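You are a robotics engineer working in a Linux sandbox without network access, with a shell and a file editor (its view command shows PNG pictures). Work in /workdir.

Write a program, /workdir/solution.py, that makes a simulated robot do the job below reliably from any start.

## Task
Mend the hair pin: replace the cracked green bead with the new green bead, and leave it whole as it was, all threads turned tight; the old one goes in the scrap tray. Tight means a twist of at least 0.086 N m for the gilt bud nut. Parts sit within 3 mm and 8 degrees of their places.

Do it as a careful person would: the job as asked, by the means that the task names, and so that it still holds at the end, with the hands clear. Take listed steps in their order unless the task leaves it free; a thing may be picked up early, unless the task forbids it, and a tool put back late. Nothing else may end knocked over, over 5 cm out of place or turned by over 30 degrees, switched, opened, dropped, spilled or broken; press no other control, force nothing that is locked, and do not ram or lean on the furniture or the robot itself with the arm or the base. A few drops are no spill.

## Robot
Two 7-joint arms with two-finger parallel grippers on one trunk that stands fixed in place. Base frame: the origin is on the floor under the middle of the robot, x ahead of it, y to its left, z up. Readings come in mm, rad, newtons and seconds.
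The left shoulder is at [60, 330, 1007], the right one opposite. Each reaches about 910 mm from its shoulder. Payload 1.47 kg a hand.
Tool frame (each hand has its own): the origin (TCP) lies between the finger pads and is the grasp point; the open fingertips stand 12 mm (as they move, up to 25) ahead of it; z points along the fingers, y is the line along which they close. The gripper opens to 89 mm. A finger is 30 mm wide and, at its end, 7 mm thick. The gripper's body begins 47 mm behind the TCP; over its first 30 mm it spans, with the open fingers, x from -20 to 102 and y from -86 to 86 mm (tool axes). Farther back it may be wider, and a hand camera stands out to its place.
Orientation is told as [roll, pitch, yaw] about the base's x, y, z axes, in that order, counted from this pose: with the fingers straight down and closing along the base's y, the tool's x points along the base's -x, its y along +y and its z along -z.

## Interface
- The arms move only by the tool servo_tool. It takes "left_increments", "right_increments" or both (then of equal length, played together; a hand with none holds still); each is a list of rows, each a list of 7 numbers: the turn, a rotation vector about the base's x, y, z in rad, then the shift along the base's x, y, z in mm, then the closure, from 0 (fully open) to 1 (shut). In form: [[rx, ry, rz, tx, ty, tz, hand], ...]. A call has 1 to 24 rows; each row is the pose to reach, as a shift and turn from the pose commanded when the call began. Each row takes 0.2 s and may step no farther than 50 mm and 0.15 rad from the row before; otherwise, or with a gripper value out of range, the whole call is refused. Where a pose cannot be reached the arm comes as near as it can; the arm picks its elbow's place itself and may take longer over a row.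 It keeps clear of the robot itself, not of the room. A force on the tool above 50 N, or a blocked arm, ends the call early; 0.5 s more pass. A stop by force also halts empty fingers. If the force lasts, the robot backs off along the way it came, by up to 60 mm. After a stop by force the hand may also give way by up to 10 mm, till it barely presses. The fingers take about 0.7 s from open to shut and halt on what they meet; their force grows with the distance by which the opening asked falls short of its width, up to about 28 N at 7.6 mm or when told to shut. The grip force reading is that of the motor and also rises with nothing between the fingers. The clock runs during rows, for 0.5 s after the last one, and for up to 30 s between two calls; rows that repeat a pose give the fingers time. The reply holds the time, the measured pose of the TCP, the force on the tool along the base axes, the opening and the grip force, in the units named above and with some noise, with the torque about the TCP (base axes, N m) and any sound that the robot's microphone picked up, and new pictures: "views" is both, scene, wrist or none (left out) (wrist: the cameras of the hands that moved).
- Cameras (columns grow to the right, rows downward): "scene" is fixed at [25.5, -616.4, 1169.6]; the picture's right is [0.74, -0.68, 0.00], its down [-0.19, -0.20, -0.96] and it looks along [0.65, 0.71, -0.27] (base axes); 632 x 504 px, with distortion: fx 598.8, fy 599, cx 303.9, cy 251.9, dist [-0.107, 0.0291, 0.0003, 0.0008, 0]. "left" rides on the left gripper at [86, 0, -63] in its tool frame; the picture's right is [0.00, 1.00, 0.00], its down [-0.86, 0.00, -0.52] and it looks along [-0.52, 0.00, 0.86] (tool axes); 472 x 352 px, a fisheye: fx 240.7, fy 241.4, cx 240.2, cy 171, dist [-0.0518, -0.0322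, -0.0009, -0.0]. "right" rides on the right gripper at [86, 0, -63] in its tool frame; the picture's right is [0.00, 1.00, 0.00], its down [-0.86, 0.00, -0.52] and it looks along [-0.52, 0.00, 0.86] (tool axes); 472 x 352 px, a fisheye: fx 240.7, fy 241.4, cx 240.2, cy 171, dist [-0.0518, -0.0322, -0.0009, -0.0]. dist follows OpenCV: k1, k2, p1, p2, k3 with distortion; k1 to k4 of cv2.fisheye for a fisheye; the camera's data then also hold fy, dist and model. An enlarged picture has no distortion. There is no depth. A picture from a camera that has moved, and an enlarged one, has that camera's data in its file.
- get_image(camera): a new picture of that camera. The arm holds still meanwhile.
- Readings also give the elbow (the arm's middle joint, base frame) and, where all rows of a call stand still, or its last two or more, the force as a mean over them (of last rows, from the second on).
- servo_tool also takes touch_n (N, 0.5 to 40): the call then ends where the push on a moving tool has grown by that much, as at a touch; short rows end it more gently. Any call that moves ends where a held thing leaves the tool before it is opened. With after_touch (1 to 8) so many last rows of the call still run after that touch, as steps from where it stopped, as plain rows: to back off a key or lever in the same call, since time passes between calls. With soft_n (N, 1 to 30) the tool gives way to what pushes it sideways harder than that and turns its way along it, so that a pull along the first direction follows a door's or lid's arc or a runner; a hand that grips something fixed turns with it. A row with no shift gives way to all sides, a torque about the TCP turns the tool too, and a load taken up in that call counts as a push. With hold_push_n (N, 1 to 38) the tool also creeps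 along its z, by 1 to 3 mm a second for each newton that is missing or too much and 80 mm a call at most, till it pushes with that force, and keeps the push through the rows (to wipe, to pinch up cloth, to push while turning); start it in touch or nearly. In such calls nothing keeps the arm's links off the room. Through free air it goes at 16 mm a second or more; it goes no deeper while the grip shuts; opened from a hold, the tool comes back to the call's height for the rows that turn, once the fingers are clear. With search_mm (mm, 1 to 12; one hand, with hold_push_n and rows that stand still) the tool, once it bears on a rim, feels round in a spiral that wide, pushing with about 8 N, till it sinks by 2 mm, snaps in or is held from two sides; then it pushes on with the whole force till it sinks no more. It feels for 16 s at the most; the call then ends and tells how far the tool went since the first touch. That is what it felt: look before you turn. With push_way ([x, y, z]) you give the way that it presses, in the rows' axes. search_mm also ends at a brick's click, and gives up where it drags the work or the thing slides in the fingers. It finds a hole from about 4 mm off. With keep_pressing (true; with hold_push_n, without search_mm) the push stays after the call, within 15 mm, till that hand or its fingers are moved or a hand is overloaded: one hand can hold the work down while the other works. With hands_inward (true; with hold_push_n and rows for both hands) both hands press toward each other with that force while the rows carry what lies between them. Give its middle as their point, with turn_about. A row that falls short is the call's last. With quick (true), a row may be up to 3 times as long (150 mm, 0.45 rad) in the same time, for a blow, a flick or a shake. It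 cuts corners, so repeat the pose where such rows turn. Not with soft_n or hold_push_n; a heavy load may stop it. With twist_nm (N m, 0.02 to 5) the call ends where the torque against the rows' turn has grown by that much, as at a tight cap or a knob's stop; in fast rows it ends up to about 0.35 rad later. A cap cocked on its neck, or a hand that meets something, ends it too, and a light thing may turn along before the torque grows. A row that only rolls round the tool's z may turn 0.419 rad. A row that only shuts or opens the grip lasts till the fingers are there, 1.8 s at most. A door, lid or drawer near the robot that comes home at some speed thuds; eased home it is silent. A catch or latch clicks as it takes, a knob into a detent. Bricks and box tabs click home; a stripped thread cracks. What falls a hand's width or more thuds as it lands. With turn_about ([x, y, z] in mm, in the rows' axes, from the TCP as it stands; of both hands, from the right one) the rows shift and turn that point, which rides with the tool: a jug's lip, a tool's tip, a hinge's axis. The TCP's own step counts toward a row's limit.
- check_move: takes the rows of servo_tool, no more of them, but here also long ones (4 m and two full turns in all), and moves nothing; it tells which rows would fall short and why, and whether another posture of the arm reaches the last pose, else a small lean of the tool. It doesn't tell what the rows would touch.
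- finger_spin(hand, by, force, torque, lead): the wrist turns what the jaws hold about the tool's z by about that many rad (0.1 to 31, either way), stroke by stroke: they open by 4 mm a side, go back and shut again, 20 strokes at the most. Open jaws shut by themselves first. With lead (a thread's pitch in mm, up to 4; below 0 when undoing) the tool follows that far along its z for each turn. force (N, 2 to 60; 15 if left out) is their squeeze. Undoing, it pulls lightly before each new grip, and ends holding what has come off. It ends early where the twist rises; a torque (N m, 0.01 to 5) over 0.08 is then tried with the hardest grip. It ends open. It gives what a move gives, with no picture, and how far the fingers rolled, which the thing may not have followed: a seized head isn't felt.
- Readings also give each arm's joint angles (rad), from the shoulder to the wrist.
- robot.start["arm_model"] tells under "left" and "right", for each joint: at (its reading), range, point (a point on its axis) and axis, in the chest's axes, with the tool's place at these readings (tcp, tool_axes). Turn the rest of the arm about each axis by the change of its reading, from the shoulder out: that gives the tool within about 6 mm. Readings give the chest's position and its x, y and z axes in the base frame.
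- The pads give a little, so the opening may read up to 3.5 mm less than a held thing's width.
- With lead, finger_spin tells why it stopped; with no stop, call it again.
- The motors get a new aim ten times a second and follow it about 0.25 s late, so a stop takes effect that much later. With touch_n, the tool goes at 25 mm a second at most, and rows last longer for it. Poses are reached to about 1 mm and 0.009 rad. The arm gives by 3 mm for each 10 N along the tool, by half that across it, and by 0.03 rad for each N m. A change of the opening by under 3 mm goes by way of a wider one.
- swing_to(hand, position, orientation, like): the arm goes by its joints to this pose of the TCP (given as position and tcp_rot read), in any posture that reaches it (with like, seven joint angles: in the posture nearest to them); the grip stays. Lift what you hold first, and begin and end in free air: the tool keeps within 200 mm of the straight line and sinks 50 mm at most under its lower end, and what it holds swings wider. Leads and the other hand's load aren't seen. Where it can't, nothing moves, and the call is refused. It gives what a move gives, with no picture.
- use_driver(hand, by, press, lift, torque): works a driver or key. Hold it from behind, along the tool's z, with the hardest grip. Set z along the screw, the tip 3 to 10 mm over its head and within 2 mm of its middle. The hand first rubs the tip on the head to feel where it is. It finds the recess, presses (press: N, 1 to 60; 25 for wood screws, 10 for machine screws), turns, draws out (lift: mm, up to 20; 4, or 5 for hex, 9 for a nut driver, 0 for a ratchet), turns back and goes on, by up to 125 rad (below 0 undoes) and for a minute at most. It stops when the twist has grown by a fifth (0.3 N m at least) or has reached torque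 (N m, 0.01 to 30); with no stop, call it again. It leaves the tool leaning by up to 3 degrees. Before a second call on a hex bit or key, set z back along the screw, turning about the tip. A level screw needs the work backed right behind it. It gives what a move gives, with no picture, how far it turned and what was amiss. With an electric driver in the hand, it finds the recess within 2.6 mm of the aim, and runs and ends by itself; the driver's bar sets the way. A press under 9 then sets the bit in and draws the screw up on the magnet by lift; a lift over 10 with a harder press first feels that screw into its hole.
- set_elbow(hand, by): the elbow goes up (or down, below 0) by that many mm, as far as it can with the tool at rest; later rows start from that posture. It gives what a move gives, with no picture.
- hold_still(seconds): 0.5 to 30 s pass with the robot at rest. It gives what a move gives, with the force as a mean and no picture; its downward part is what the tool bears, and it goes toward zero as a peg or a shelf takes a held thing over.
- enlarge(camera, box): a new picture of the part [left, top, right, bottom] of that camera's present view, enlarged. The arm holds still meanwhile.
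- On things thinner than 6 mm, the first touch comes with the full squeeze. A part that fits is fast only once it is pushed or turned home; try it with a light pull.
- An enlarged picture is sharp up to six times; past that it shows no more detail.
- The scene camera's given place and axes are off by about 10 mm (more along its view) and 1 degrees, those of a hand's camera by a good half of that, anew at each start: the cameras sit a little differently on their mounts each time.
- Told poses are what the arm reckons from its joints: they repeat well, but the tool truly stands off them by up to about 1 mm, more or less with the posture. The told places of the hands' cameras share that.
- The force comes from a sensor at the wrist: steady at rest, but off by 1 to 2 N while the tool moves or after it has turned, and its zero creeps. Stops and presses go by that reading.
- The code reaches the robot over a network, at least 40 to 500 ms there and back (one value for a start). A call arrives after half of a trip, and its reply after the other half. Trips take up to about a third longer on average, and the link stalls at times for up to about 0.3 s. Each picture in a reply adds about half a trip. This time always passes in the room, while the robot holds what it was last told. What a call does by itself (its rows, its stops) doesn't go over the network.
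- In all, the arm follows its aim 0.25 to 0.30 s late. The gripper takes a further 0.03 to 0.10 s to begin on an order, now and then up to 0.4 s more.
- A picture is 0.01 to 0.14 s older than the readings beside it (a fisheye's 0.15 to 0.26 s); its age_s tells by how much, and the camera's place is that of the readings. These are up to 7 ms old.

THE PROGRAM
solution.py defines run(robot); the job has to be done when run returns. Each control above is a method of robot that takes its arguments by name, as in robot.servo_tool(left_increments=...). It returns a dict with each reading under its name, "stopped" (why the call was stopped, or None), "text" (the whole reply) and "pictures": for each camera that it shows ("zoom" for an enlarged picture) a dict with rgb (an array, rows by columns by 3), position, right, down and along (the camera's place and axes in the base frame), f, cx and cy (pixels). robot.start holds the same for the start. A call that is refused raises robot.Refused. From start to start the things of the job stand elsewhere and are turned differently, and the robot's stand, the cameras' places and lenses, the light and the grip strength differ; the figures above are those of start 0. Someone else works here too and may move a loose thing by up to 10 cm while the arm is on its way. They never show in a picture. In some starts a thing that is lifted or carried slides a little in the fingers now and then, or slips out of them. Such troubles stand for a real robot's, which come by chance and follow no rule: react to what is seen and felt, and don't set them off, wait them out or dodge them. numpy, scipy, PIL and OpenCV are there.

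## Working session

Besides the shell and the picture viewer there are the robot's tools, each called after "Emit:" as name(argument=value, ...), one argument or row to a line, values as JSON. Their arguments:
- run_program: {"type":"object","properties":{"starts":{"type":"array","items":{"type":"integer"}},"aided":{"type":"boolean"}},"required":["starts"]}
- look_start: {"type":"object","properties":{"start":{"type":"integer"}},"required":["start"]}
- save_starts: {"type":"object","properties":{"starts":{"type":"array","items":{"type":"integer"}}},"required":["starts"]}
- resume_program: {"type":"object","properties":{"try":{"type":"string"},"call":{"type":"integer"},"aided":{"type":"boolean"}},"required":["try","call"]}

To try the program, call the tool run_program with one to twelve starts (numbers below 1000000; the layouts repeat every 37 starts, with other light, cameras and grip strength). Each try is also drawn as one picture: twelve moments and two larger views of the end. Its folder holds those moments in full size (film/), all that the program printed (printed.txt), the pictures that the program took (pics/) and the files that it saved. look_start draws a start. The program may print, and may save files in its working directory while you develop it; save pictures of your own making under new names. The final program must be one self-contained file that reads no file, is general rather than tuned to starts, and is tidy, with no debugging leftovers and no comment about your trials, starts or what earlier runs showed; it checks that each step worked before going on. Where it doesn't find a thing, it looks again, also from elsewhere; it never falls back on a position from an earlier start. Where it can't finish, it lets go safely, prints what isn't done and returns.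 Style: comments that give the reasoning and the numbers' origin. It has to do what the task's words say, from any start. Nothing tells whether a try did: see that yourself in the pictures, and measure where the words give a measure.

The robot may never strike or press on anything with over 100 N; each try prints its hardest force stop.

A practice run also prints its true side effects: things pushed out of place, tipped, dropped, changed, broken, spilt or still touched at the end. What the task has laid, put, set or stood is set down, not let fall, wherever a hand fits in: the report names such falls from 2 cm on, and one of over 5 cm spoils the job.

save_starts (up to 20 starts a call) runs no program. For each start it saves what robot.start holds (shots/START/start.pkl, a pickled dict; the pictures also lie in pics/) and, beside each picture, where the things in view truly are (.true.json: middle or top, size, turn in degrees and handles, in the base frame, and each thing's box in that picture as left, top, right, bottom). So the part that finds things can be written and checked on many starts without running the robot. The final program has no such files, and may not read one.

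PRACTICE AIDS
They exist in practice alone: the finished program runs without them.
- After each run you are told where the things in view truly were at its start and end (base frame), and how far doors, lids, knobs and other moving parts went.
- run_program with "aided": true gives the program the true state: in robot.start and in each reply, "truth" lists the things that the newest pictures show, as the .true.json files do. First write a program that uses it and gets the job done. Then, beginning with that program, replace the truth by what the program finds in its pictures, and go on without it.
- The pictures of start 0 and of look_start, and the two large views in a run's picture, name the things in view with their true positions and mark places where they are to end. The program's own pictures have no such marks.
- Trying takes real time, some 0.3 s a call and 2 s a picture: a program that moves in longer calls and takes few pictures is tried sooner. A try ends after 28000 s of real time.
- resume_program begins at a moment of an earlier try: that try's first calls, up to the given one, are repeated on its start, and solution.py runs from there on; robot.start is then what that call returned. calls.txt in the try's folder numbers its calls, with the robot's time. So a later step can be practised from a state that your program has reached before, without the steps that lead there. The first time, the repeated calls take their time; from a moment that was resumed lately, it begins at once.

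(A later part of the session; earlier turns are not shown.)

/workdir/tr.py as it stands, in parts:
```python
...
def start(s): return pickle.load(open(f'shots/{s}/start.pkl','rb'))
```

```bash
cd /workdir && cat src/d_job.py
```

```text
# --------------------------------------------------------------------------------------- job

class Job:
    def __init__(self, robot):
        self.robot = robot
        self.hand = self.shoulder = None
        self.pin = self.level = self.tray = self.bench = None
        self.cast = np.zeros(3)
        self.upright_error = np.zeros(2)  # by which the told poses shift as the hand stands up
        self.stack = [NUT, *BEADS_AND_RINGS, CRACKED]  # what is on the pin, from the top down
        self.places = {}         # where each part was last known to be
        self.turns = {part: [] for part in KNOBS}  # as seen on the pin, from first to last
        self.blocked = []        # places and headings at which the open fingers met something
        self.carried = None
        self.overview = None     # the bench as last seen from over the pin

    # -- poses and paths

    def heading(self, xy):
        away = xy - self.shoulder
        return np.arctan2(away[1], away[0]) + np.sign(self.shoulder[1]) * OUTWARD

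    def point(self, xy, height):
        return raised(xy, self.level + height)

    def pose(self, xy, height, lean=LEAN, heading=None):
        """The pose that puts the grip at this place and height."""
        axes = tool_axes(self.heading(xy) if heading is None else heading, lean)
        return self.point(xy + self.upright_error * (lean == 0), height) - axes @ grip_point(lean), axes

    def grip_place(self, pose):
        """Where the grip is in a pose, as a place and a height."""
        position, axes = pose
        point = position + axes @ grip_point(axes[2, 0] - 0.1)
        return point[:2], point[2] - self.level

    def at_height(self, height):
        """The pose straight above or below the present one."""
        return self.hand.shifted((height - self.grip_place(self.hand.aim)[1]) * UP)

    def clear_height(self):
        """At this height the fingers, and a part in them, pass over the pin."""
        return (NUT.seat + NUT.height + 4 if NUT in self.stack else PIN_TIP) + 12

    def reaches(self, xy, lean, heading=None):
        position, axes = self.pose(xy, self.clear_height(), lean, heading)
        return distance(position + axes @ WRIST, raised(self.shoulder, SHOULDER_HEIGHT)) < REACH

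    def route(self, xy, height, lean, heading):
        """Up, across and down; on a short way, only across and down."""
        start, over = self.grip_place(self.hand.aim)
        end = self.pose(xy, height, lean, heading)
        if distance(start, xy) > 25 or np.linalg.norm(turn_between(self.hand.aim[1], end[1])) > 0.1:
            over = max(over, self.clear_height())
        return self.at_height(over), self.pose(xy, max(height, min(over, self.clear_height())), lean, heading), end

    def travel(self, xy, height=None, lean=LEAN, heading=None):
        # Parts are carried gently, since a bead that falls at speed rolls a long way.
        self.hand.move(*self.route(xy, height or self.clear_height(), lean, heading),
                       step=40 if self.carried is None else 16)

    def come_down(self, xy, height, lean=LEAN, heading=None):
        """Travels, but feels its way down. Returns how far above the height it ended."""
        *over, end = self.route(xy, height, lean, heading)
        self.hand.move(*over)
        return self.hand.lower(end, slowly=3, force=4.0)

    def regain_posture(self):
        """Sets the elbow out again if it has drifted, in free air before the pin."""
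        if self.hand.out_of_posture():
            rest = self.pose(self.pin - [130, 0], 240, SURVEY_LEAN)
            self.hand.follow([(self.at_height(self.clear_height()), 40)])
            self.hand.follow([(rest, 40)])
            self.hand.swing(rest)

    def tall_points(self):
        """Points on the vise, on the pin with what is on it, and on the leaflet."""
        # The hand comes from above, so each thing on the pin counts as a column down to the bench.
        columns = [(25, VISE_TOP), (13, NEW.seat), (BORE_RADIUS, PIN_TIP),
                   *((part.span / 2, part.seat + part.height) for part in self.stack)]
        pin = [arc(radius, z, 16)[:, :3] + self.point(self.pin, 0)
               for radius, top in columns for z in np.arange(top, 0, -8)]
        return np.vstack([*pin, self.bench.leaflet()])

    def low_points(self, part, xy):
        """Points on whatever else stands on the bench near a part."""
        off = distance(self.bench.plane, xy)
        cells = self.bench.plane[(self.bench.bare == 0) & (off > part.span / 2 + 8) & (off < 70)]
        others = [arc(other.span / 2, other.height / 2, 24)[:, :3] + self.point(place, 0)
                  for other, place in self.places.items() if other is not part]
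        return np.vstack([self.point(cells, 15), *others])

    def was_blocked(self, xy, heading):
        return any(distance(xy, place) < 15 and abs(wrapped(heading - tried)) < np.radians(35)
                   for place, tried in self.blocked)

    def approach(self, part, xy, leans=(LEAN, SURVEY_LEAN, 0.0, FLATTEST_LEAN)):
        """The lean and the heading, as near the usual ones as may be, with which the open hand
        can come down on a part; empty if there are none."""
        tall, low, opening = self.tall_points(), self.low_points(part, xy), part.width + 10
        choices = [(-np.inf, ())]
        for lean in leans:
            inmost = -20 if lean >= LEAN else -100  # leaning fully, it would meet the singular pose
            for swerve in np.radians(np.arange(inmost, 51, 10)):
                heading = self.heading(xy) + np.sign(self.shoulder[1]) * swerve
                pose = self.pose(xy, part.lift, lean, heading)
                gap = hand_gap(pose, opening, tall)
                if gap > 4 and self.reaches(xy, lean, heading):
                    # Room for the fingers counts most. Another lean costs a second grip, and the
                    # flattest, which brings the gripper's body near the bench, is a last resort.
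                    worth = 6 * min(hand_gap(pose, opening, low), 4) + min(gap, 15) - 4 * abs(swerve)
                    worth -= 12 * (lean != usual_lean(part)) + 30 * (lean == FLATTEST_LEAN)
                    choices.append((worth - 50 * self.was_blocked(xy, heading), (lean, heading)))
        return max(choices)[1]

    def free_spot(self, part, lean):
        """A bare spot for a part, where the hand can work at this lean: beside the pin, so that
        the hand passes it, and back from the bench's edge if there is room."""
        room = max(part.span / 2, part.width / 2 + 19) + 10  # with the open fingers, and to spare
        foremost = 10 if lean == LEAN else -40  # an upright hand's camera stands out toward the leaflet
        for bench in self.maps():
            spots = bench.plane[::4, ::4][bench.depth(bench.bare)[::4, ::4] > room]
            for other, place in self.places.items():
                spots = spots[distance(spots, place) > room + max(other.span / 2, 20)]
            ahead, aside = (spots - self.pin).T
            # Farther aside stands another job's gear, and some of it would pass for wood.
            spots = spots[(ahead < foremost) & (abs(aside) > 100) & (abs(aside) < 330)]
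            cost = distance(spots, self.pin) + 2 * np.maximum(self.pin[0] - 60 - spots[:, 0], 0)
            tall = self.tall_points()
            for spot in spots[np.argsort(cost)]:
                if self.reaches(spot, lean) and hand_gap(self.pose(spot, 0, lean), part.width, tall) > 30:
                    return spot
        raise Setback(f"no room on the bench for the {part.name}")

    # -- looking

    def look(self, point=None, radius=0.0):
        view = self.hand.look(point, radius)
        view.cast = self.cast
        return view

    def look_from(self, ahead, aside):
        if self.carried is None:
            self.travel(self.pin + [ahead, aside], 215, SURVEY_LEAN)
        else:  # what is carried stays low, and well back from the bench's edge
            self.travel(self.pin + [ahead / 3, aside], None, SURVEY_LEAN)
        return self.look()

    def survey(self, wide=False):
        """Maps the bench from three places in front of the pin, or from three others."""
        stands = ((-70, 260), (-160, 50), (-70, -230)) if wide else ((-130, 170), (-130, 0), (-130, -170))
        own_side = np.sign(self.shoulder[1])
        views = [self.look_from(ahead, own_side * aside) for ahead, aside in stands]
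        self.bench = BenchMap(views, self.pin, self.level)
        return self.bench

    def surveys(self):
        return (self.survey(wide) for wide in (False, True))

    def maps(self):
        """The map at hand, then new ones for as long as the caller keeps asking."""
        if self.overview is not None:
            yield self.overview
        yield from self.surveys()

    def find_pin_roughly(self):
        """From the three cameras as they stand; good to about 4 cm."""
        plane = grid(np.arange(450, 900, 4.0), np.arange(-500, 500, 4.0))  # the arms' reach
        pictures = self.robot.start["pictures"]
        for _ in range(3):
            views = [View(picture) for picture in pictures.values()]
            self.pin, self.level, vote = find_stack(views, plane, np.arange(660, 790, 4.0), slack=3)
            if vote > 0.25:
                return
            pictures = {name: self.robot.get_image(camera=name)["pictures"][name] for name in pictures}
        raise Setback("the hair pin is not to be seen")

    def bring_arm(self):
        """Brings the nearer arm to the bench and calibrates its camera."""
        side, other, sign = ("left", "right", 1) if self.pin[1] > 0 else ("right", "left", -1)
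        self.shoulder = np.array([60.0, 330.0 * sign])
        idle = Hand(self.robot, other)
        idle.follow([((np.array([330.0, -330.0 * sign, 1170.0]), idle.aim[1]), 40)])  # out of the way
        self.hand = Hand(self.robot, side)
        self.hand.swing(self.pose(self.pin - [130, 0], 240, SURVEY_LEAN))
        for aside in (170, 80, 0):  # another background, should one be too dark
            self.travel(self.pin + [-130, sign * aside], 215, SURVEY_LEAN)
            if self.hand.calibrate_on_fingers():
                return
        raise Setback("the hand's camera does not show the fingers clearly")

    def find_things(self):
        """Finds the pin to a few mm, the tray and the new bead, before anything is undone."""
        self.hand.opening = 12  # nearly shut, the fingers hide less
        views = []
        for bench in self.surveys():
            views += bench.views
            # Most of what lies beside and before the pin is wood, which gives the colour cast.
            wood = self.point(self.pin + grid(np.arange(-90, 20, 5), np.arange(-250, 250, 5)), 0)
            self.cast += np.median([view.tones_at(wood) for view in views], (0, 1, 2)) - WOOD
            near = self.pin + grid(np.arange(-90, 90, 2.0), np.arange(-60, 60, 2.0))
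            pin, level, vote = find_stack(views, near, self.level + np.arange(-60, 60, 2.0), slack=0)
            if vote < 0.18:  # no more than two of the five colours
                continue
            self.pin, self.level = pin, level
            self.bench = self.overview = BenchMap(views, pin, level)
            self.tray, beads = self.bench.tray(), self.bench.patches(NEW)
            if self.tray is not None and len(beads):
                self.places[NEW] = beads[0]
                return
        raise Setback("the pin, the scrap tray or the new bead is not to be seen")

    def feel_bench(self):
        """Takes the bench's level by a light touch, since the fingers work 1 mm above it."""
        spot = self.free_spot(BLUE, LEAN)
        self.hand.opening = 22
        self.travel(spot, 25)
        if not 1 < self.hand.lower(self.pose(spot, -12), slowly=20) < 24:
            raise Setback("the bench is not where it was seen")
        self.level += self.grip_place(self.hand.measured())[1]

    def measure_pin(self):
        """Takes the pin's axis from the nut, seen from two heights. If the nut seems to move
        between them, the camera is tilted by that much."""
        self.hand.opening = 50
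        heights, seen = np.array([80.0, 0.0]) + self.clear_height(), []
        for height in heights:
            for aside in (0, 4, -4):
                self.travel(self.pin + [0, aside], height)
                guess = self.point(self.pin, NUT.seat)
                base = find_upright(self.look(guess + COLLAR_RIM * UP, 26), NUT, guess, 10, least=0.3)
                if base is not None:
                    seen.append(base)
                    break
            else:
                raise Setback("the nut does not show on the pin")
        drift = (seen[0] - seen[1]) / (heights[0] - heights[1])
        self.hand.tilt_camera(np.cross(UP, drift))
        # The camera was set true at the fingers' middle, 16 mm above their corner.
        self.pin = (seen[1] - drift * (heights[1] + 16 - NUT.seat - COLLAR_RIM))[:2]
        self.places.update({part: self.pin for part in self.stack})

    def seen_on_pin(self, part):
        """Looks whether the part is uppermost on the pin, and notes how it is turned."""
        self.hand.opening = part.width + 10
        self.travel(self.pin)
        seat = self.point(self.pin, part.seat)
        view = self.look(seat, 25)
        # The pin hides the bore, so the fit is weaker; but neighbours never share a colour.
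        base = find_upright(view, part, seat, 4, least=0.22)
        if base is None and part is NUT:
            base = find_upright(view, part, seat + THREAD_LENGTH * UP, 4, least=0.22)
        self.stack = [other for other in self.stack if other is not part]
        if base is None:
            return False
        self.stack.insert(0, part)
        if part in KNOBS:
            self.turns[part].append(find_turn(view, part, base))
        return True

    def likely_places(self, part):
        """Where the part was last known to be, then wherever fresh maps show its like."""
        last = self.places[part]
        if distance(last, self.pin) > 40:
            yield last
        for bench in self.surveys():
            others = [place for other, place in self.places.items() if other is not part]
            patches = [xy for xy in bench.patches(part) if distance(others, xy).min() > 14]
            yield from [xy for xy in patches if self.approach(part, xy)][:3]

    def ground(self, xy):
        return TRAY_FLOOR if distance(xy, self.tray) < TRAY_WIDTH / 2 + 5 else 0.0

    def locate(self, part):
        """Finds the part on the bench, from right above it. Returns its place and, if it has
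        fallen over, how it lies."""
        for xy in self.likely_places(part):
            for _ in range(3):
                self.hand.opening = part.width + 14
                way = self.approach(part, xy, [LEAN])
                if way:
                    self.come_down(xy, HOVER, *way)
                else:  # it is hemmed in
                    self.travel(xy)
                guess = self.point(xy, self.ground(xy))
                view = self.look(guess + 8 * UP, 32)
                base = find_upright(view, part, guess, 15)
                found = (base[:2], None) if base is not None else find_lying(view, part, guess)
                if found is None:
                    break
                if distance(found[0], xy) < 4:
                    return found
                xy = found[0]
        raise Setback(f"the {part.name} is not to be found")

    def seen_in_hand(self, part):
        """How far the carried part stands from the pin's axis."""
        xy, height = self.grip_place(self.hand.measured())
        guess = self.point(xy, height - part.lift)
        base = find_upright(self.look(guess + 0.6 * part.height * UP, 22), part, guess, 7)
        self.check_hold(part)
        if base is None:
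            raise Setback(f"the {part.name} sits askew in the fingers")
        return base[:2] - self.pin

    # -- taking

    def check_hold(self, part):
        if not self.hand.holds(part):
            self.let_go(part)
            raise Setback(f"the {part.name} is not in the fingers")

    def brush_aside(self, part):
        """One open finger has landed on something low, such as the vise's foot, with the part
        beside it: that finger pushes the part away from the vise."""
        across = self.hand.aim[1][:, 1]
        push = 22 * across * np.sign(across[:2] @ (self.places[part] - self.pin))
        self.hand.follow([(self.hand.shifted(UP), 2), (self.hand.shifted(UP + push), 2)], touch_n=4.0)
        self.places[part] = self.grip_place(self.hand.aim)[0]

    def grip(self, part, xy, height, lean=LEAN, heading=None):
        """Comes down on the part with open fingers and shuts them."""
        self.hand.opening = part.width + 10
        short = self.come_down(xy, height, lean, heading)
        if short > 2.5:
            self.blocked.append((xy, self.heading(xy) if heading is None else heading))
            if height + short < part.height - 2:
                self.brush_aside(part)
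            raise Setback(f"something is in the way of the {part.name}")
        self.hand.set_fingers(0)
        self.carried = part
        self.check_hold(part)

    def draw_off(self, part):
        """Slides the held part up and off the pin. Should its bore catch, the stop eases the
        sideways push, and the next pull is a little firmer."""
        for force in SLIDING_FORCES:
            stopped = self.hand.follow([(self.at_height(PIN_TIP + 12), 5.0)], touch_n=force)
            self.check_hold(part)
            if not stopped:
                return
        self.hand.lower(self.at_height(part.seat + part.lift), slowly=7, force=SLIDING_FORCES[-1])
        self.let_go(part)
        raise Setback(f"the {part.name} does not slide up the pin")

    def stand_over_nut(self):
        """From the look at the nut, stands the hand upright with the nut between its fingers."""
        self.hand.opening = 42
        self.hand.move(self.pose(self.pin, NUT.seat + 19, 0.0))
        # Without the lift, since the light pulls of the undoing work the fingers up the nut.
        if self.hand.lower(self.pose(self.pin, NUT.seat, 0.0), slowly=0, force=4.0) > 3:
            raise Setback("something is in the way of the nut")

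    def leave_nut(self, roll):
        """Rises from the pin's tip and undoes the roll that turning has left in the wrist."""
        self.hand.move(self.at_height(PIN_TIP + 12), step=4)
        self.hand.roll_to(roll)

    def unscrew(self):
        self.stand_over_nut()
        roll = self.hand.roll()
        try:
            self.hand.spin(-1)
            self.carried = NUT
            self.check_hold(NUT)
            # The pin was measured with the hand leaning; turning has centred the upright hand on it.
            self.upright_error = self.grip_place(self.hand.aim)[0] - self.pin
        finally:
            self.leave_nut(roll)

    def stand_up(self, part, xy, tilt, top):
        """Grips a part that has fallen over with the upright hand, the camera toward its top.
        Leaning the hand then raises the top so far that the part settles on its underside; a
        nut that lies on its bud is first laid on its side. False if the hand has no room."""
        # The nut has a narrow foot and must come nearer to upright, so the hand begins leaning back.
        lean = BACK_LEAN if part is NUT and tilt == ON_SIDE else 0.0
        height = self.ground(xy) + part.width / 2 - 5 + 9 * np.sin(lean)
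        around = np.vstack([self.tall_points(), self.low_points(part, xy)])
        for heading in sorted([top] if part is NUT else [top, top + np.pi], key=np.cos, reverse=True):
            # The part goes near the pads' rear corner, which is the lowest once the hand leans.
            place = xy + 8.5 * direction(heading)
            gap = hand_gap(self.pose(place, height, lean, heading), part.width + 10, around)
            in_reach = self.reaches(place, 0.0) and self.reaches(place, lean, heading)
            if gap > 3 and in_reach and not self.was_blocked(place, heading):
                break
        else:
            return False
        self.travel(place, lean=0.0)
        usual, sense = self.hand.roll(), self.hand.roll_sense
        roll = np.clip(wrapped(usual + (self.heading(place) - heading) * sense), -ROLL_STOP, ROLL_STOP)
        try:
            self.hand.roll_to(roll)
            self.grip(part, place, height, lean, self.heading(place) - (roll - usual) * sense)
        finally:
            self.hand.move(self.at_height(self.clear_height()))
            self.hand.roll_to(usual)
        raised_by = FLATTEST_LEAN if tilt == ON_SIDE else ON_BUD - ON_SIDE + np.radians(4)
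        self.set_down(part, self.free_spot(part, BACK_LEAN), raised_by)
        return True

    def take_from_bench(self, part):
        for _ in range(5):
            xy, lie = self.locate(part)
            self.places[part] = xy
            if lie and self.stand_up(part, xy, *lie):
                continue
            way = self.approach(part, xy)
            if not way:
                raise Setback(f"the hand has no room to take the {part.name}")
            self.grip(part, xy, self.ground(xy) + part.lift, *way)
            if not lie and way[0] == usual_lean(part):
                return
            # What is hemmed in or far off is first moved to where any grip is possible.
            self.set_down(part, self.free_spot(part, BACK_LEAN), way[0])
        raise Setback(f"the {part.name} does not stay upright")

    def take(self, part):
        """Takes the part from the pin or from the bench, wherever it is."""
        if distance(self.places[part], self.pin) < 15 and self.seen_on_pin(part):
            self.overview = BenchMap([self.look()], self.pin, self.level)
            if part is NUT:
                self.unscrew()
            else:
                self.grip(part, self.pin, part.seat + part.lift)
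                self.draw_off(part)
            self.stack.remove(part)
        else:
            self.take_from_bench(part)
        self.check_hold(part)

    # -- putting

    def let_go(self, part):
        self.places[part] = self.grip_place(self.hand.aim)[0]
        self.carried = None
        self.hand.set_fingers(part.width + 8)

    def set_down(self, part, xy, lean=LEAN, heading=None):
        self.travel(xy, HOVER, lean, heading)
        self.check_hold(part)
        # Aimed 3 mm too deep; a part that has slid down in the fingers touches a little early.
        if self.hand.lower(self.at_height(self.ground(xy) + part.lift - 3), slowly=9) > 11:
            self.overview = None
            raise Setback(f"the {part.name} did not get down to its place")
        self.let_go(part)
        self.hand.move(self.at_height(HOVER))

    def park(self, part):
        self.set_down(part, self.free_spot(part, usual_lean(part)), usual_lean(part))

    def look_at_tray(self):
        """Finds the tray afresh, from just short of it, where the fingers do not hide it."""
        surveys = self.surveys()
        for _ in range(4):
            self.travel(self.tray - 35 * direction(self.heading(self.tray)), None, SURVEY_LEAN)
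            seen = BenchMap([self.look()], self.pin, self.level).tray(near=self.tray)
            if seen is not None and distance(seen, self.tray) < 30:
                self.tray = seen
                return
            if seen is None:
                seen = next((xy for xy in map(BenchMap.tray, surveys) if xy is not None), self.tray)
            self.tray = seen
        raise Setback("the scrap tray is not to be found")

    def seen_in_tray(self, part):
        self.hand.opening = part.width + 14
        self.travel(self.tray)
        view = self.look(self.point(self.tray, TRAY_FLOOR), 45)
        middle = self.point(self.tray + grid(*[np.arange(-20, 21, 1.0)] * 2), TRAY_FLOOR + 8)
        return view.shows(part.colour, middle).mean() > 0.08 and view.shows("wood", middle).mean() < 0.25

    def scrap(self, part):
        self.look_at_tray()
        self.set_down(part, self.tray, *self.approach(part, self.tray, [LEAN]))
        if not self.seen_in_tray(part):
            raise Setback(f"the {part.name} is not in the tray")

    def thread(self, part):
        """Brings the bore over the pin by sight, and slides the part down to its seat."""
        self.travel(self.pin)
        for force in (6.0, 8.0, 10.0):  # N; the pin's cone pushes the arm aside the last bit
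            self.hand.move(self.hand.shifted(raised(-self.seen_in_hand(part), 0.0)))
            if self.hand.lower(self.at_height(PIN_TIP + part.lift - 8), slowly=12, force=force) < 2:
                break
            self.draw_off(part)
        else:
            raise Setback(f"the {part.name} does not go onto the pin")
        for force in SLIDING_FORCES:  # the bore may catch on its way
            if self.hand.lower(self.at_height(part.seat + part.lift - 1.5), slowly=7, force=force) < 7:
                break
        else:
            self.draw_off(part)
            raise Setback(f"the {part.name} does not slide down the pin")
        self.leave_on_pin(part)
        if part in KNOBS:
            self.turn_as_it_was(part)

    def leave_on_pin(self, part):
        self.let_go(part)
        self.hand.move(self.at_height(self.clear_height()), step=20)
        if not self.seen_on_pin(part):
            raise Setback(f"the {part.name} is not on the pin")

    def turn_as_it_was(self, part):
        """Turns a part on the pin until its petals or flutes point as they did at first."""
        count, turns, height = KNOBS[part][0], self.turns[part], part.seat + part.lift
        for _ in range(3):
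            off = wrapped(count * (turns[0] - turns[-1])) / count
            if abs(off) < np.radians(4.5):  # 8 are allowed
                return
            self.grip(part, self.pin, height)
            self.hand.move(self.pose(self.pin, height + 1, LEAN, self.heading(self.pin) + off))
            self.leave_on_pin(part)

    def start_thread(self):
        """Turns the nut on without letting go, since it would tip off the pin if its thread had
        not caught. Half a turn in all; the turn back first helps it to settle over the pin."""
        for back in (1.2, 3.0, 3.0):  # rad; so the wrist stays within its stops
            self.hand.lower(self.at_height(NUT.seat + NUT.lift), slowly=25)
            for angle in (-back, 3.0):
                self.check_hold(NUT)
                self.hand.press_and_roll(angle)
            self.check_hold(NUT)
            if self.hand.is_held_down():
                return
        raise Setback("the nut's thread does not catch")

    def screw_on(self, nut):
        self.travel(self.pin, lean=0.0)
        roll = self.hand.roll()
        try:
            self.start_thread()
            turned, why = self.hand.spin(1, torque=TIGHT)
            self.let_go(nut)
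            self.stack.insert(0, nut)
        finally:
            self.leave_nut(roll)
        # A nut that is cocked on its thread binds too, but more than two turns before it is down.
        if "torque" not in why or turned / (2 * np.pi) < THREAD_LENGTH / THREAD_LEAD - 2:
            raise Setback(f"the nut is not tight: {why}")
        self.regain_posture()
        if not self.seen_on_pin(nut):
            raise Setback("the nut is not on the pin")

    # -- the whole

    def bring(self, part, put):
        """Takes a part and puts it somewhere, beginning afresh after each setback."""
        for _ in range(TRIES):
            try:
                self.regain_posture()
                if self.carried is part:  # still held from the last try: grip it anew
                    self.park(part)
                self.take(part)
                put(part)
                return
            except Setback as setback:
                print(f"Trying again, as {setback}.")
                if self.carried is part and not self.hand.holds(part):
                    self.let_go(part)
        raise Setback(f"{TRIES} tries with the {part.name} failed")

    def keep_scrapped(self, part):
        """Others work here too, so the tray gets a last look."""
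        if not self.seen_in_tray(part):
            self.bring(part, self.scrap)

    def steps(self):
        """The job's steps: each one's wording, its method and that method's arguments."""
        return [*((f"take off the {part.name}", self.bring, part, self.park)
                  for part in (NUT, *BEADS_AND_RINGS)),
                ("put the cracked bead in the scrap tray", self.bring, CRACKED, self.scrap),
                *((f"thread the {part.name}", self.bring, part, self.thread)
                  for part in (NEW, *BEADS_AND_RINGS[::-1])),
                ("screw the nut tight", self.bring, NUT, self.screw_on),
                ("see that the cracked bead is still in the tray", self.keep_scrapped, CRACKED)]

    def withdraw(self):
        """Sets down whatever is still held and takes the hand away from the work."""
        if self.carried is not None and self.hand.holds(self.carried):
            self.park(self.carried)
        if self.hand is not None:
            self.travel(self.pin + [-130, np.sign(self.shoulder[1]) * 150], 230, SURVEY_LEAN)


def run(robot):
    job = Job(robot)
    steps = job.steps()
    try:
        job.find_pin_roughly()
        job.bring_arm()
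        job.find_things()
        job.feel_bench()
        job.measure_pin()
        while steps:
            _, method, *arguments = steps[0]
            method(*arguments)
            steps.pop(0)
        print("The hair pin is mended, and the cracked bead is in the scrap tray.")
    except (Setback, robot.Refused) as trouble:
        print(f"Stopped, as {trouble}.")
        print("Not done: " + "; ".join(words for words, *_ in steps) + ".")
    try:
        job.withdraw()
    except (Setback, robot.Refused) as trouble:
        print(f"The hand could not withdraw, as {trouble}.")
```

```bash
cd /workdir && ls runs/041_start121 runs/041_start121/pics | head -60; cat runs/041_start121/printed.txt; cut -c1-260 runs/041_start121/calls.txt | tail -22
```

```text
runs/041_start121:
calls.txt
film
film.png
pics
printed.txt
solution.py

runs/041_start121/pics:
000_left.json
000_left.png
000_right.json
000_right.png
000_scene.json
000_scene.png
006_zoom.json
006_zoom.png
009_right.json
009_right.png
011_right.json
011_right.png
013_right.json
013_right.png
019_zoom.json
019_zoom.png
021_zoom.json
021_zoom.png
023_zoom.json
023_zoom.png
024_right.json
024_right.png
Trying again, as the arm fell short of its aim.
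Trying again, as the arm fell short of its aim.
Trying again, as the arm fell short of its aim.
Trying again, as the arm fell short of its aim.
Trying again, as the arm fell short of its aim.
Trying again, as the arm fell short of its aim.
Stopped, as 6 tries with the gilt bud nut failed.
Not done: take off the gilt bud nut; take off the blue bead; take off the small petal ring; take off the white bead; take off the large petal ring; take off the red bead; take off the fluted gilt bead; put the cracked bead in the scrap tray; thread the new green bead; thread the fluted gilt bead; thread the red bead; thread the large petal ring; thread the white bead; thread the small petal ring; thread the blue bead; screw the nut tight; see that the cracked bead is still in the tray.
The hand could not withdraw, as the arm fell short of its aim.
16 30.5 s servo_tool
17 30.7 s enlarge
18 31.9 s servo_tool
19 32.1 s enlarge
20 32.5 s get_image
21 35.0 s servo_tool
22 36.9 s servo_tool
23 88.1 s finger_spin
24 89.3 s servo_tool
25 140.4 s finger_spin
26 141.5 s servo_tool
27 200.2 s finger_spin
28 201.1 s servo_tool
29 232.6 s finger_spin
30 234.1 s servo_tool
31 235.7 s servo_tool
32 238.6 s servo_tool
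33 240.6 s servo_tool
34 241.5 s servo_tool
35 242.4 s servo_tool
36 243.3 s servo_tool
37 244.3 s servo_tool
```

```bash
cd /workdir && cat runs/041_start120/printed.txt; cat src/z_dev.py src/z_res.py build.sh; wc -l runs/041_start120/calls.txt; ls runs/041_start120/pics | tail -30
```

```text
Trying again, as stopped in row 12 (left hand): the held thing left the tool; the commanded pose is now the measured one.
Trying again, as stopped in row 8 (left hand): the held thing left the tool; the commanded pose is now the measured one.
Trying again, as something is in the way of the large petal ring.
Trying again, as something is in the way of the large petal ring.
Trying again, as something is in the way of the large petal ring.
Trying again, as something is in the way of the large petal ring.
Stopped, as 6 tries with the large petal ring failed.
Not done: thread the large petal ring; thread the white bead; thread the small petal ring; thread the blue bead; screw the nut tight; see that the cracked bead is still in the tray.


# ---- development tracing
import time as _t, pickle as _pk, functools as _ft
_run = run
_T = []
def _fmt(x):
    if isinstance(x, Part): return x.name
    if isinstance(x, np.ndarray): return str(np.round(x, 2).tolist()) if x.size < 4 else '<a>'
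    if isinstance(x, (float, np.floating)): return '%.2f' % x
    if isinstance(x, (tuple, list)): return '(' + ' '.join(map(_fmt, x)) + ')'
    return str(x) if isinstance(x, (str, int, bool, np.bool_, type(None))) else '.'
class _Rob:
    def __init__(s, r): s.r = r; s.start = r.start; s.Refused = r.Refused; s.n = 0; s.t0 = _t.time(); s.time = 0
    def __getattr__(s, k):
        def f(**a):
            s.n += 1
            if s.n > 900 or _t.time() - s.t0 > 3300: raise RuntimeError('budget')
            r = getattr(s.r, k)(**a); s.time = r.get('time_s', s.time)
            for l in r['text'].split('\n'):
                if 'heard' in l or 'left the' in l or 'reach' in l or 'short' in l: _T.append('%d !! %s' % (s.n, l[:200]))
            if k == 'finger_spin': _T.append('%d call spin %s %s %s' % (s.n, r[a['hand'] + '_position'], r.get('fingers rolled'), r['stopped']))
            if 'truth' in r and _P[0]:
                _T.extend('%d truth %s %s tilt %s yaw %s' % (s.n, t['name'], t['centre'], t['tilt'], t['yaw']) for t in r['truth'] if t['name'] == _P[0].name)
            return r
        return f
_R = [None]; _P = [None]
def _trace(owner, name, extra=None):
    f = owner[name] if isinstance(owner, dict) else getattr(owner, name)
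    @_ft.wraps(f)
    def g(*a, **k):
        try: o = f(*a, **k)
        except Exception as e:
            _T.append('%d %.0fs %s%s RAISED %s' % (_R[0].n, _R[0].time, name, _fmt(a[1:]), e)); raise
        _T.append('%d %.0fs %s%s -> %s %s' % (_R[0].n, _R[0].time, name, _fmt(a[1:]), _fmt(o), _fmt(extra(a[0])) if extra else '')); return o
    if isinstance(owner, dict): owner[name] = g
    else: setattr(owner, name, g)
_h = lambda h: (np.array(h.read('position')), 'F', np.array(h.read('contact_force')), h.read('opening'), (h.reply['stopped'] or '')[:60])
_trace(Hand, 'lower', _h); _trace(Hand, 'set_fingers', _h); _trace(Hand, 'spin', _h); _trace(Hand, 'press_and_roll', _h); _trace(Hand, 'is_held_down', _h); _trace(Hand, 'roll_to', lambda h: h.read('joint angles')); _trace(Hand, 'swing', lambda h: h.read('joint angles'))
_trace(Hand, 'calibrate_on_fingers', lambda h: h.camera_place); _trace(Hand, 'tilt_camera', lambda h: np.degrees(Rotation.from_matrix(h.camera_turn).as_rotvec()))
_trace(View, 'fit_level'); _trace(BenchMap, 'tray'); _trace(globals(), 'find_lying'); _trace(globals(), 'find_stack')
for _n in ('free_spot', 'approach', 'seen_on_pin', 'locate', 'seen_in_hand', 'take', 'stand_up'): _trace(Job, _n)
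for _n in ('feel_bench', 'measure_pin', 'find_things'): _trace(Job, _n, lambda j: (j.pin, j.level, j.cast))
_trace(Job, 'bring', lambda j: j.hand.read('joint angles'))
_bring = Job.bring
def _br(s, part, put): _P[0] = part; return _bring(s, part, put)
Job.bring = _br
_V = []; _look = Job.look
def _lk(s, *a):
    v = _look(s, *a); _V.append((_R[0].n, {k: x for k, x in vars(v).items() if k != 'edge_maps'})); return v
Job.look = _lk
def run(robot):
    _R[0] = _Rob(robot)
    try: _run(_R[0])
    finally:
        open('trace.txt', 'w').write('\n'.join(_T) + '\n'); _pk.dump(_V, open('views.pkl', 'wb'))


# ---- resume support
def restore(robot, side, pin, level, cast, place, turn, tray, places={}, stack=(), undone_by=40.0, carried=None):
    st = robot.start
    r = robot.get_image(camera=side)
    st.update(r)
    st.setdefault('arm_model', {side: dict(axis=[[0, 0, 1 if side == 'right' else -1]], tool_axes=np.eye(3))})
    j = Job(robot); h = j.hand = Hand(robot, side)
    j.shoulder = np.array([60.0, 330.0 if side == 'left' else -330.0])
    j.pin, j.level, j.cast, j.tray = np.array(pin, float), level, np.array(cast, float), np.array(tray, float)
    T = Rotation.from_rotvec(np.radians(turn)).as_matrix(); f = finger_outline(50)[:, :3].mean(0)
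    h.camera_place = f + T @ (np.array(place) - f); h.camera_turn = T
    h.opening = 0 if carried else h.read('opening')
    j.stack = list(stack); j.places = {p: j.pin for p in (NUT, *BEADS_AND_RINGS, CRACKED, NEW)}
    j.places.update({p: np.array(x, float) for p, x in places.items()}); j.undone_by = undone_by; j.carried = carried
    return j
def truth(robot, name, cam='scene'):
    for t in robot.get_image(camera=cam)['truth']:
        if t['name'] == name: return t['centre'], t['tilt'], t['yaw']
S46 = ('left', [674.59, 20.74], 720.18, [-0.06, -0.04, -0.05], [88.36, -0.18, -66.27], [0.23, 0.51, 0.28], [690.59, -177.26])
cd /workdir; cat src/a_head.py src/b_vision.py src/c_hand.py src/d_job.py > final.py; cp final.py solution.py
for f in "$@"; do cat src/$f.py >> solution.py; done
python3 -c "import solution" && wc -l final.py
255 runs/041_start120/calls.txt
220_zoom.json
220_zoom.png
222_left.json
222_left.png
224_left.json
224_left.png
226_left.json
226_left.png
231_zoom.json
231_zoom.png
239_zoom.json
239_zoom.png
241_left.json
241_left.png
243_left.json
243_left.png
245_left.json
245_left.png
250_zoom.json
250_zoom.png
260_zoom.json
260_zoom.png
264_zoom.json
264_zoom.png
271_zoom.json
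271_zoom.png
277_zoom.json
277_zoom.png
280_zoom.json
280_zoom.png
```

```bash
cd /workdir && cat > solution.py <<'E'
def run(robot):
    print(robot.start['text'])
E
```

```text
(no output)
```

Emit:
resume_program(
  try="041_start121",
  call=29,
)

```text
start 121: the program ran to its end; ended at 233 s after 0 calls; force stops 0; side effects: pin bud is still touched; picture: runs/042_start121/film.png
truly, at the start (base frame, mm): gilt foot cup middle [675.0, -80.0, 773.0], turned -90.0 degrees; new green bead middle [620.0, 71.0, 730.0], turned -135.0 degrees; fluted gilt bead middle [675.0, -80.0, 803.0], turned -90.0 degrees; red bead middle [675.0, -80.0, 816.0], turned -90.0 degrees; large petal ring middle [675.0, -80.0, 829.0], turned -90.0 degrees; white bead middle [675.0, -80.0, 841.0], turned -90.0 degrees; small petal ring middle [675.0, -80.0, 852.0], turned -90.0 degrees; blue bead middle [675.0, -80.0, 864.0], turned -90.0 degrees; gilt bud nut middle [675.0, -80.0, 882.0], turned -90.0 degrees; cracked green bead middle [675.0, -80.0, 788.0], turned -90.0 degrees; pin scrap top [578.0, -35.0, 724.0], turned -91.0 degrees; scrap tray middle [578.0, -35.0, 730.0], turned -91.0 degrees
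truly, at the end (base frame, mm): gilt foot cup middle [675.0, -80.0, 773.0], turned -90.0 degrees; new green bead middle [620.0, 71.0, 730.0], turned -135.0 degrees; fluted gilt bead middle [675.0, -80.0, 803.0], turned -90.0 degrees; red bead middle [675.0, -80.0, 816.0], turned -90.0 degrees; large petal ring middle [675.0, -80.0, 829.0], turned -90.0 degrees; white bead middle [675.0, -80.0, 841.0], turned -90.0 degrees; small petal ring middle [675.0, -80.0, 852.0], turned -90.0 degrees; blue bead middle [675.0, -80.0, 864.0], turned -89.0 degrees; gilt bud nut middle [675.0, -80.0, 892.0], turned 90.0 degrees; cracked green bead middle [675.0, -80.0, 788.0], turned -90.0 degrees; pin scrap top [578.0, -35.0, 724.0], turned -91.0 degrees; hair pin leaflet middle [847.0, -106.0, 853.0], turned -89.0 degrees; scrap tray middle [578.0, -35.0, 730.0], turned -91.0 degrees; iron wire spool middle [815.0, 210.0, 738.0], turned -90.0 degrees; steel wire spool middle [815.0, -375.0, 738.0], turned -90.0 degrees; pumice tin middle [895.0, 210.0, 740.0], turned -90.0 degrees
time_s: 232.6
left_position: [330.0, 329.9, 1170.0]
left_tcp_rot: [0.0, 0.0, -0.002]
left_contact_force: [0.0, 0.1, 0.3]
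left_torque: [-0.02, 0.01, 0.0]
left_opening: 88.8
left_finger_force: 0.0
left_joint angles: [1.035, -0.813, -0.515, 1.974, -0.386, 1.888, -2.604]
left_elbow: [-10.1, 498.9, 1242.1]
right_position: [674.4, -80.0, 906.2]
right_tcp_rot: [-0.018, -0.005, 0.187]
right_contact_force: [-0.5, -0.2, -0.3]
right_torque: [0.05, -0.07, -0.01]
right_opening: 21.6
right_finger_force: 24.1
right_joint angles: [0.059, 0.819, 0.571, 1.129, -0.44, 1.307, -2.731]
right_elbow: [301.9, -287.1, 1175.0]
chest position: [-0.0, 0.0, 1007.2]
chest axes: [[1.0, 0.0, 0.0], [0.0, 1.0, 0.0], [0.0, 0.0, 1.0]]
fingers rolled: -8.029
strokes: 4
stopped: it has come off its thread and is still held
```

View /workdir/runs/041_start121/film.png

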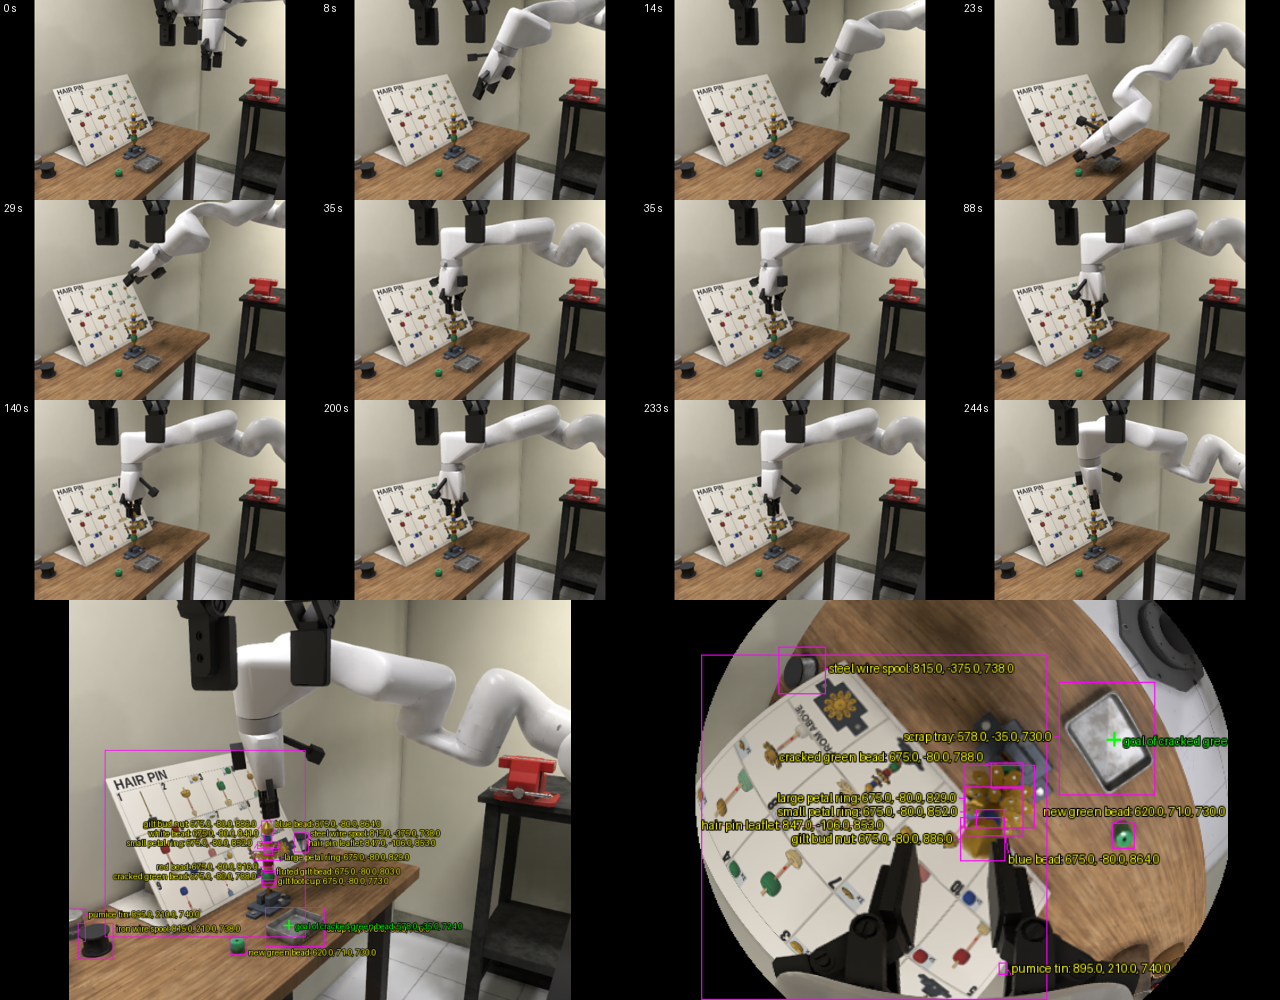

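```bash
cd /workdir && cat > solution.py <<'E'
def run(robot):
    print('\n'.join(l for l in robot.start['text'].split('\n') if not l.startswith(('left','chest'))))
E
```

```text
(no output)
```

Emit:
resume_program(
  try="041_start121",
  call=31,
)

```text
start 121: the program ran to its end; ended at 236 s after 0 calls; force stops 0; side effects: none; picture: runs/043_start121/film.png
truly, at the start (base frame, mm): gilt foot cup middle [675.0, -80.0, 773.0], turned -90.0 degrees; new green bead middle [620.0, 71.0, 730.0], turned -135.0 degrees; fluted gilt bead middle [675.0, -80.0, 803.0], turned -90.0 degrees; red bead middle [675.0, -80.0, 816.0], turned -90.0 degrees; large petal ring middle [675.0, -80.0, 829.0], turned -90.0 degrees; white bead middle [675.0, -80.0, 841.0], turned -90.0 degrees; small petal ring middle [675.0, -80.0, 852.0], turned -90.0 degrees; blue bead middle [675.0, -80.0, 864.0], turned -90.0 degrees; gilt bud nut middle [675.0, -80.0, 882.0], turned -90.0 degrees; cracked green bead middle [675.0, -80.0, 788.0], turned -90.0 degrees; pin scrap top [578.0, -35.0, 724.0], turned -91.0 degrees; scrap tray middle [578.0, -35.0, 730.0], turned -91.0 degrees
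truly, at the end (base frame, mm): gilt foot cup middle [675.0, -80.0, 773.0], turned -90.0 degrees; new green bead middle [620.0, 71.0, 730.0], turned -135.0 degrees; fluted gilt bead middle [675.0, -80.0, 803.0], turned -90.0 degrees; red bead middle [675.0, -80.0, 816.0], turned -90.0 degrees; large petal ring middle [675.0, -80.0, 829.0], turned -90.0 degrees; white bead middle [675.0, -80.0, 841.0], turned -90.0 degrees; small petal ring middle [675.0, -80.0, 852.0], turned -90.0 degrees; blue bead middle [675.0, -80.0, 864.0], turned -89.0 degrees; gilt bud nut middle [675.0, -80.0, 886.0], turned 89.0 degrees; cracked green bead middle [675.0, -80.0, 788.0], turned -90.0 degrees; pin scrap top [578.0, -35.0, 724.0], turned -91.0 degrees; hair pin leaflet middle [847.0, -106.0, 853.0], turned -89.0 degrees; scrap tray middle [578.0, -35.0, 730.0], turned -91.0 degrees; iron wire spool middle [815.0, 210.0, 738.0], turned -90.0 degrees; steel wire spool middle [815.0, -375.0, 738.0], turned -90.0 degrees; pumice tin middle [895.0, 210.0, 740.0], turned -90.0 degrees
time_s: 235.4
right_position: [674.1, -80.0, 916.4]
right_tcp_rot: [-0.018, -0.005, 0.187]
right_contact_force: [-0.3, -0.1, 0.6]
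right_mean force: [-0.4, -0.08, 0.44]
right_torque: [0.01, -0.04, 0.0]
right_opening: 30.0
right_finger_force: 0.1
right_joint angles: [0.063, 0.812, 0.572, 1.11, -0.436, 1.33, -2.737]
right_elbow: [300.8, -286.1, 1176.8]
right joints allow a turn about the tool's z of: [6.283, -0.349]
```

Emit:
resume_program(
  try="041_start121",
  call=32,
)

```text
start 121: the program ran to its end; ended at 238 s after 0 calls; force stops 0; side effects: none; picture: runs/044_start121/film.png
truly, at the start (base frame, mm): gilt foot cup middle [675.0, -80.0, 773.0], turned -90.0 degrees; new green bead middle [620.0, 71.0, 730.0], turned -135.0 degrees; fluted gilt bead middle [675.0, -80.0, 803.0], turned -90.0 degrees; red bead middle [675.0, -80.0, 816.0], turned -90.0 degrees; large petal ring middle [675.0, -80.0, 829.0], turned -90.0 degrees; white bead middle [675.0, -80.0, 841.0], turned -90.0 degrees; small petal ring middle [675.0, -80.0, 852.0], turned -90.0 degrees; blue bead middle [675.0, -80.0, 864.0], turned -90.0 degrees; gilt bud nut middle [675.0, -80.0, 882.0], turned -90.0 degrees; cracked green bead middle [675.0, -80.0, 788.0], turned -90.0 degrees; pin scrap top [578.0, -35.0, 724.0], turned -91.0 degrees; scrap tray middle [578.0, -35.0, 730.0], turned -91.0 degrees
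truly, at the end (base frame, mm): gilt foot cup middle [675.0, -80.0, 773.0], turned -90.0 degrees; new green bead middle [620.0, 71.0, 730.0], turned -135.0 degrees; fluted gilt bead middle [675.0, -80.0, 803.0], turned -90.0 degrees; red bead middle [675.0, -80.0, 816.0], turned -90.0 degrees; large petal ring middle [675.0, -80.0, 829.0], turned -90.0 degrees; white bead middle [675.0, -80.0, 841.0], turned -90.0 degrees; small petal ring middle [675.0, -80.0, 852.0], turned -90.0 degrees; blue bead middle [675.0, -80.0, 864.0], turned -89.0 degrees; gilt bud nut middle [675.0, -80.0, 886.0], turned 89.0 degrees; cracked green bead middle [675.0, -80.0, 788.0], turned -90.0 degrees; pin scrap top [578.0, -35.0, 724.0], turned -91.0 degrees; hair pin leaflet middle [847.0, -106.0, 853.0], turned -89.0 degrees; scrap tray middle [578.0, -35.0, 730.0], turned -91.0 degrees; iron wire spool middle [815.0, 210.0, 738.0], turned -90.0 degrees; steel wire spool middle [815.0, -375.0, 738.0], turned -90.0 degrees; pumice tin middle [895.0, 210.0, 740.0], turned -90.0 degrees
time_s: 237.6
right_position: [671.7, -79.4, 929.8]
right_tcp_rot: [-0.281, 0.112, 0.798]
right_contact_force: [-0.1, 0.0, 0.2]
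right_torque: [0.05, 0.02, -0.01]
right_opening: 31.9
right_finger_force: 0.0
right_joint angles: [-0.089, 1.187, 1.461, 1.037, -1.454, 1.819, -3.058]
right_elbow: [336.9, -303.1, 1111.0]
right hand out of reach, approached as far as the arm can: row 7 (row 7: joint 7 at its end (1 is at the shoulder); short by 0.0 mm and 0.087 rad)
right joints allow a turn about the tool's z of: [6.109, 0.0]
```

Emit:
resume_program(
  try="041_start121",
  call=30,
)

```text
start 121: the program ran to its end; ended at 234 s after 0 calls; force stops 0; side effects: pin bud is still touched; picture: runs/045_start121/film.png
truly, at the start (base frame, mm): gilt foot cup middle [675.0, -80.0, 773.0], turned -90.0 degrees; new green bead middle [620.0, 71.0, 730.0], turned -135.0 degrees; fluted gilt bead middle [675.0, -80.0, 803.0], turned -90.0 degrees; red bead middle [675.0, -80.0, 816.0], turned -90.0 degrees; large petal ring middle [675.0, -80.0, 829.0], turned -90.0 degrees; white bead middle [675.0, -80.0, 841.0], turned -90.0 degrees; small petal ring middle [675.0, -80.0, 852.0], turned -90.0 degrees; blue bead middle [675.0, -80.0, 864.0], turned -90.0 degrees; gilt bud nut middle [675.0, -80.0, 882.0], turned -90.0 degrees; cracked green bead middle [675.0, -80.0, 788.0], turned -90.0 degrees; pin scrap top [578.0, -35.0, 724.0], turned -91.0 degrees; scrap tray middle [578.0, -35.0, 730.0], turned -91.0 degrees
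truly, at the end (base frame, mm): gilt foot cup middle [675.0, -80.0, 773.0], turned -90.0 degrees; new green bead middle [620.0, 71.0, 730.0], turned -135.0 degrees; fluted gilt bead middle [675.0, -80.0, 803.0], turned -90.0 degrees; red bead middle [675.0, -80.0, 816.0], turned -90.0 degrees; large petal ring middle [675.0, -80.0, 829.0], turned -90.0 degrees; white bead middle [675.0, -80.0, 841.0], turned -90.0 degrees; small petal ring middle [675.0, -80.0, 852.0], turned -90.0 degrees; blue bead middle [675.0, -80.0, 864.0], turned -89.0 degrees; gilt bud nut middle [674.0, -80.0, 902.0], turned 90.0 degrees; cracked green bead middle [675.0, -80.0, 788.0], turned -90.0 degrees; pin scrap top [578.0, -35.0, 724.0], turned -91.0 degrees; hair pin leaflet middle [847.0, -106.0, 853.0], turned -89.0 degrees; scrap tray middle [578.0, -35.0, 730.0], turned -91.0 degrees; iron wire spool middle [815.0, 210.0, 738.0], turned -90.0 degrees; steel wire spool middle [815.0, -375.0, 738.0], turned -90.0 degrees; pumice tin middle [895.0, 210.0, 740.0], turned -90.0 degrees
time_s: 234.1
right_position: [674.1, -80.1, 916.2]
right_tcp_rot: [-0.018, -0.005, 0.187]
right_contact_force: [-0.4, -0.1, 0.4]
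right_torque: [0.02, -0.04, 0.0]
right_opening: 21.6
right_finger_force: 24.1
right_joint angles: [0.063, 0.812, 0.572, 1.11, -0.436, 1.33, -2.737]
right_elbow: [300.9, -286.1, 1177.0]
right joints allow a turn about the tool's z of: [6.283, -0.349]
```

Emit:
resume_program(
  try="041_start121",
  call=33,
)

```text
start 121: the program ran to its end; ended at 239 s after 0 calls; force stops 0; side effects: none; picture: runs/046_start121/film.png
truly, at the start (base frame, mm): gilt foot cup middle [675.0, -80.0, 773.0], turned -90.0 degrees; new green bead middle [620.0, 71.0, 730.0], turned -135.0 degrees; fluted gilt bead middle [675.0, -80.0, 803.0], turned -90.0 degrees; red bead middle [675.0, -80.0, 816.0], turned -90.0 degrees; large petal ring middle [675.0, -80.0, 829.0], turned -90.0 degrees; white bead middle [675.0, -80.0, 841.0], turned -90.0 degrees; small petal ring middle [675.0, -80.0, 852.0], turned -90.0 degrees; blue bead middle [675.0, -80.0, 864.0], turned -90.0 degrees; gilt bud nut middle [675.0, -80.0, 882.0], turned -90.0 degrees; cracked green bead middle [675.0, -80.0, 788.0], turned -90.0 degrees; pin scrap top [578.0, -35.0, 724.0], turned -91.0 degrees; scrap tray middle [578.0, -35.0, 730.0], turned -91.0 degrees
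truly, at the end (base frame, mm): gilt foot cup middle [675.0, -80.0, 773.0], turned -90.0 degrees; new green bead middle [620.0, 71.0, 730.0], turned -135.0 degrees; fluted gilt bead middle [675.0, -80.0, 803.0], turned -90.0 degrees; red bead middle [675.0, -80.0, 816.0], turned -90.0 degrees; large petal ring middle [675.0, -80.0, 829.0], turned -90.0 degrees; white bead middle [675.0, -80.0, 841.0], turned -90.0 degrees; small petal ring middle [675.0, -80.0, 852.0], turned -90.0 degrees; blue bead middle [675.0, -80.0, 864.0], turned -89.0 degrees; gilt bud nut middle [675.0, -80.0, 886.0], turned 89.0 degrees; cracked green bead middle [675.0, -80.0, 788.0], turned -90.0 degrees; pin scrap top [578.0, -35.0, 724.0], turned -91.0 degrees; hair pin leaflet middle [847.0, -106.0, 853.0], turned -89.0 degrees; scrap tray middle [578.0, -35.0, 730.0], turned -91.0 degrees; iron wire spool middle [815.0, 210.0, 738.0], turned -90.0 degrees; steel wire spool middle [815.0, -375.0, 738.0], turned -90.0 degrees; pumice tin middle [895.0, 210.0, 740.0], turned -90.0 degrees
time_s: 238.8
right_position: [671.6, -81.0, 936.4]
right_tcp_rot: [-0.283, 0.114, 0.796]
right_contact_force: [-0.5, -0.1, 0.4]
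right_torque: [0.05, -0.06, 0.0]
right_opening: 31.9
right_finger_force: 0.0
right_joint angles: [-0.087, 1.22, 1.538, 1.023, -1.525, 1.871, -3.061]
right_elbow: [338.9, -302.1, 1106.0]
right hand out of reach, approached as far as the arm can: row 2 (row 2: joint 7 at its end (1 is at the shoulder); short by 1.0 mm and 0.14 rad)
right joints allow a turn about the tool's z of: [6.109, 0.0]
```

```bash
cd /workdir && sh build.sh z_dev && diff final.py runs/041_start121/solution.py && echo same; sed -n 1,16p runs/041_start121/calls.txt
```

```text
1237 final.py
same
1 3.5 s servo_tool
2 8.3 s swing_to
3 10.2 s servo_tool
4 11.6 s servo_tool
5 11.8 s enlarge
6 13.9 s servo_tool
7 14.1 s get_image
8 16.1 s servo_tool
9 16.3 s get_image
10 18.5 s servo_tool
11 18.6 s get_image
12 22.6 s servo_tool
13 26.1 s servo_tool
14 28.8 s servo_tool
15 29.0 s enlarge
16 30.5 s servo_tool
```

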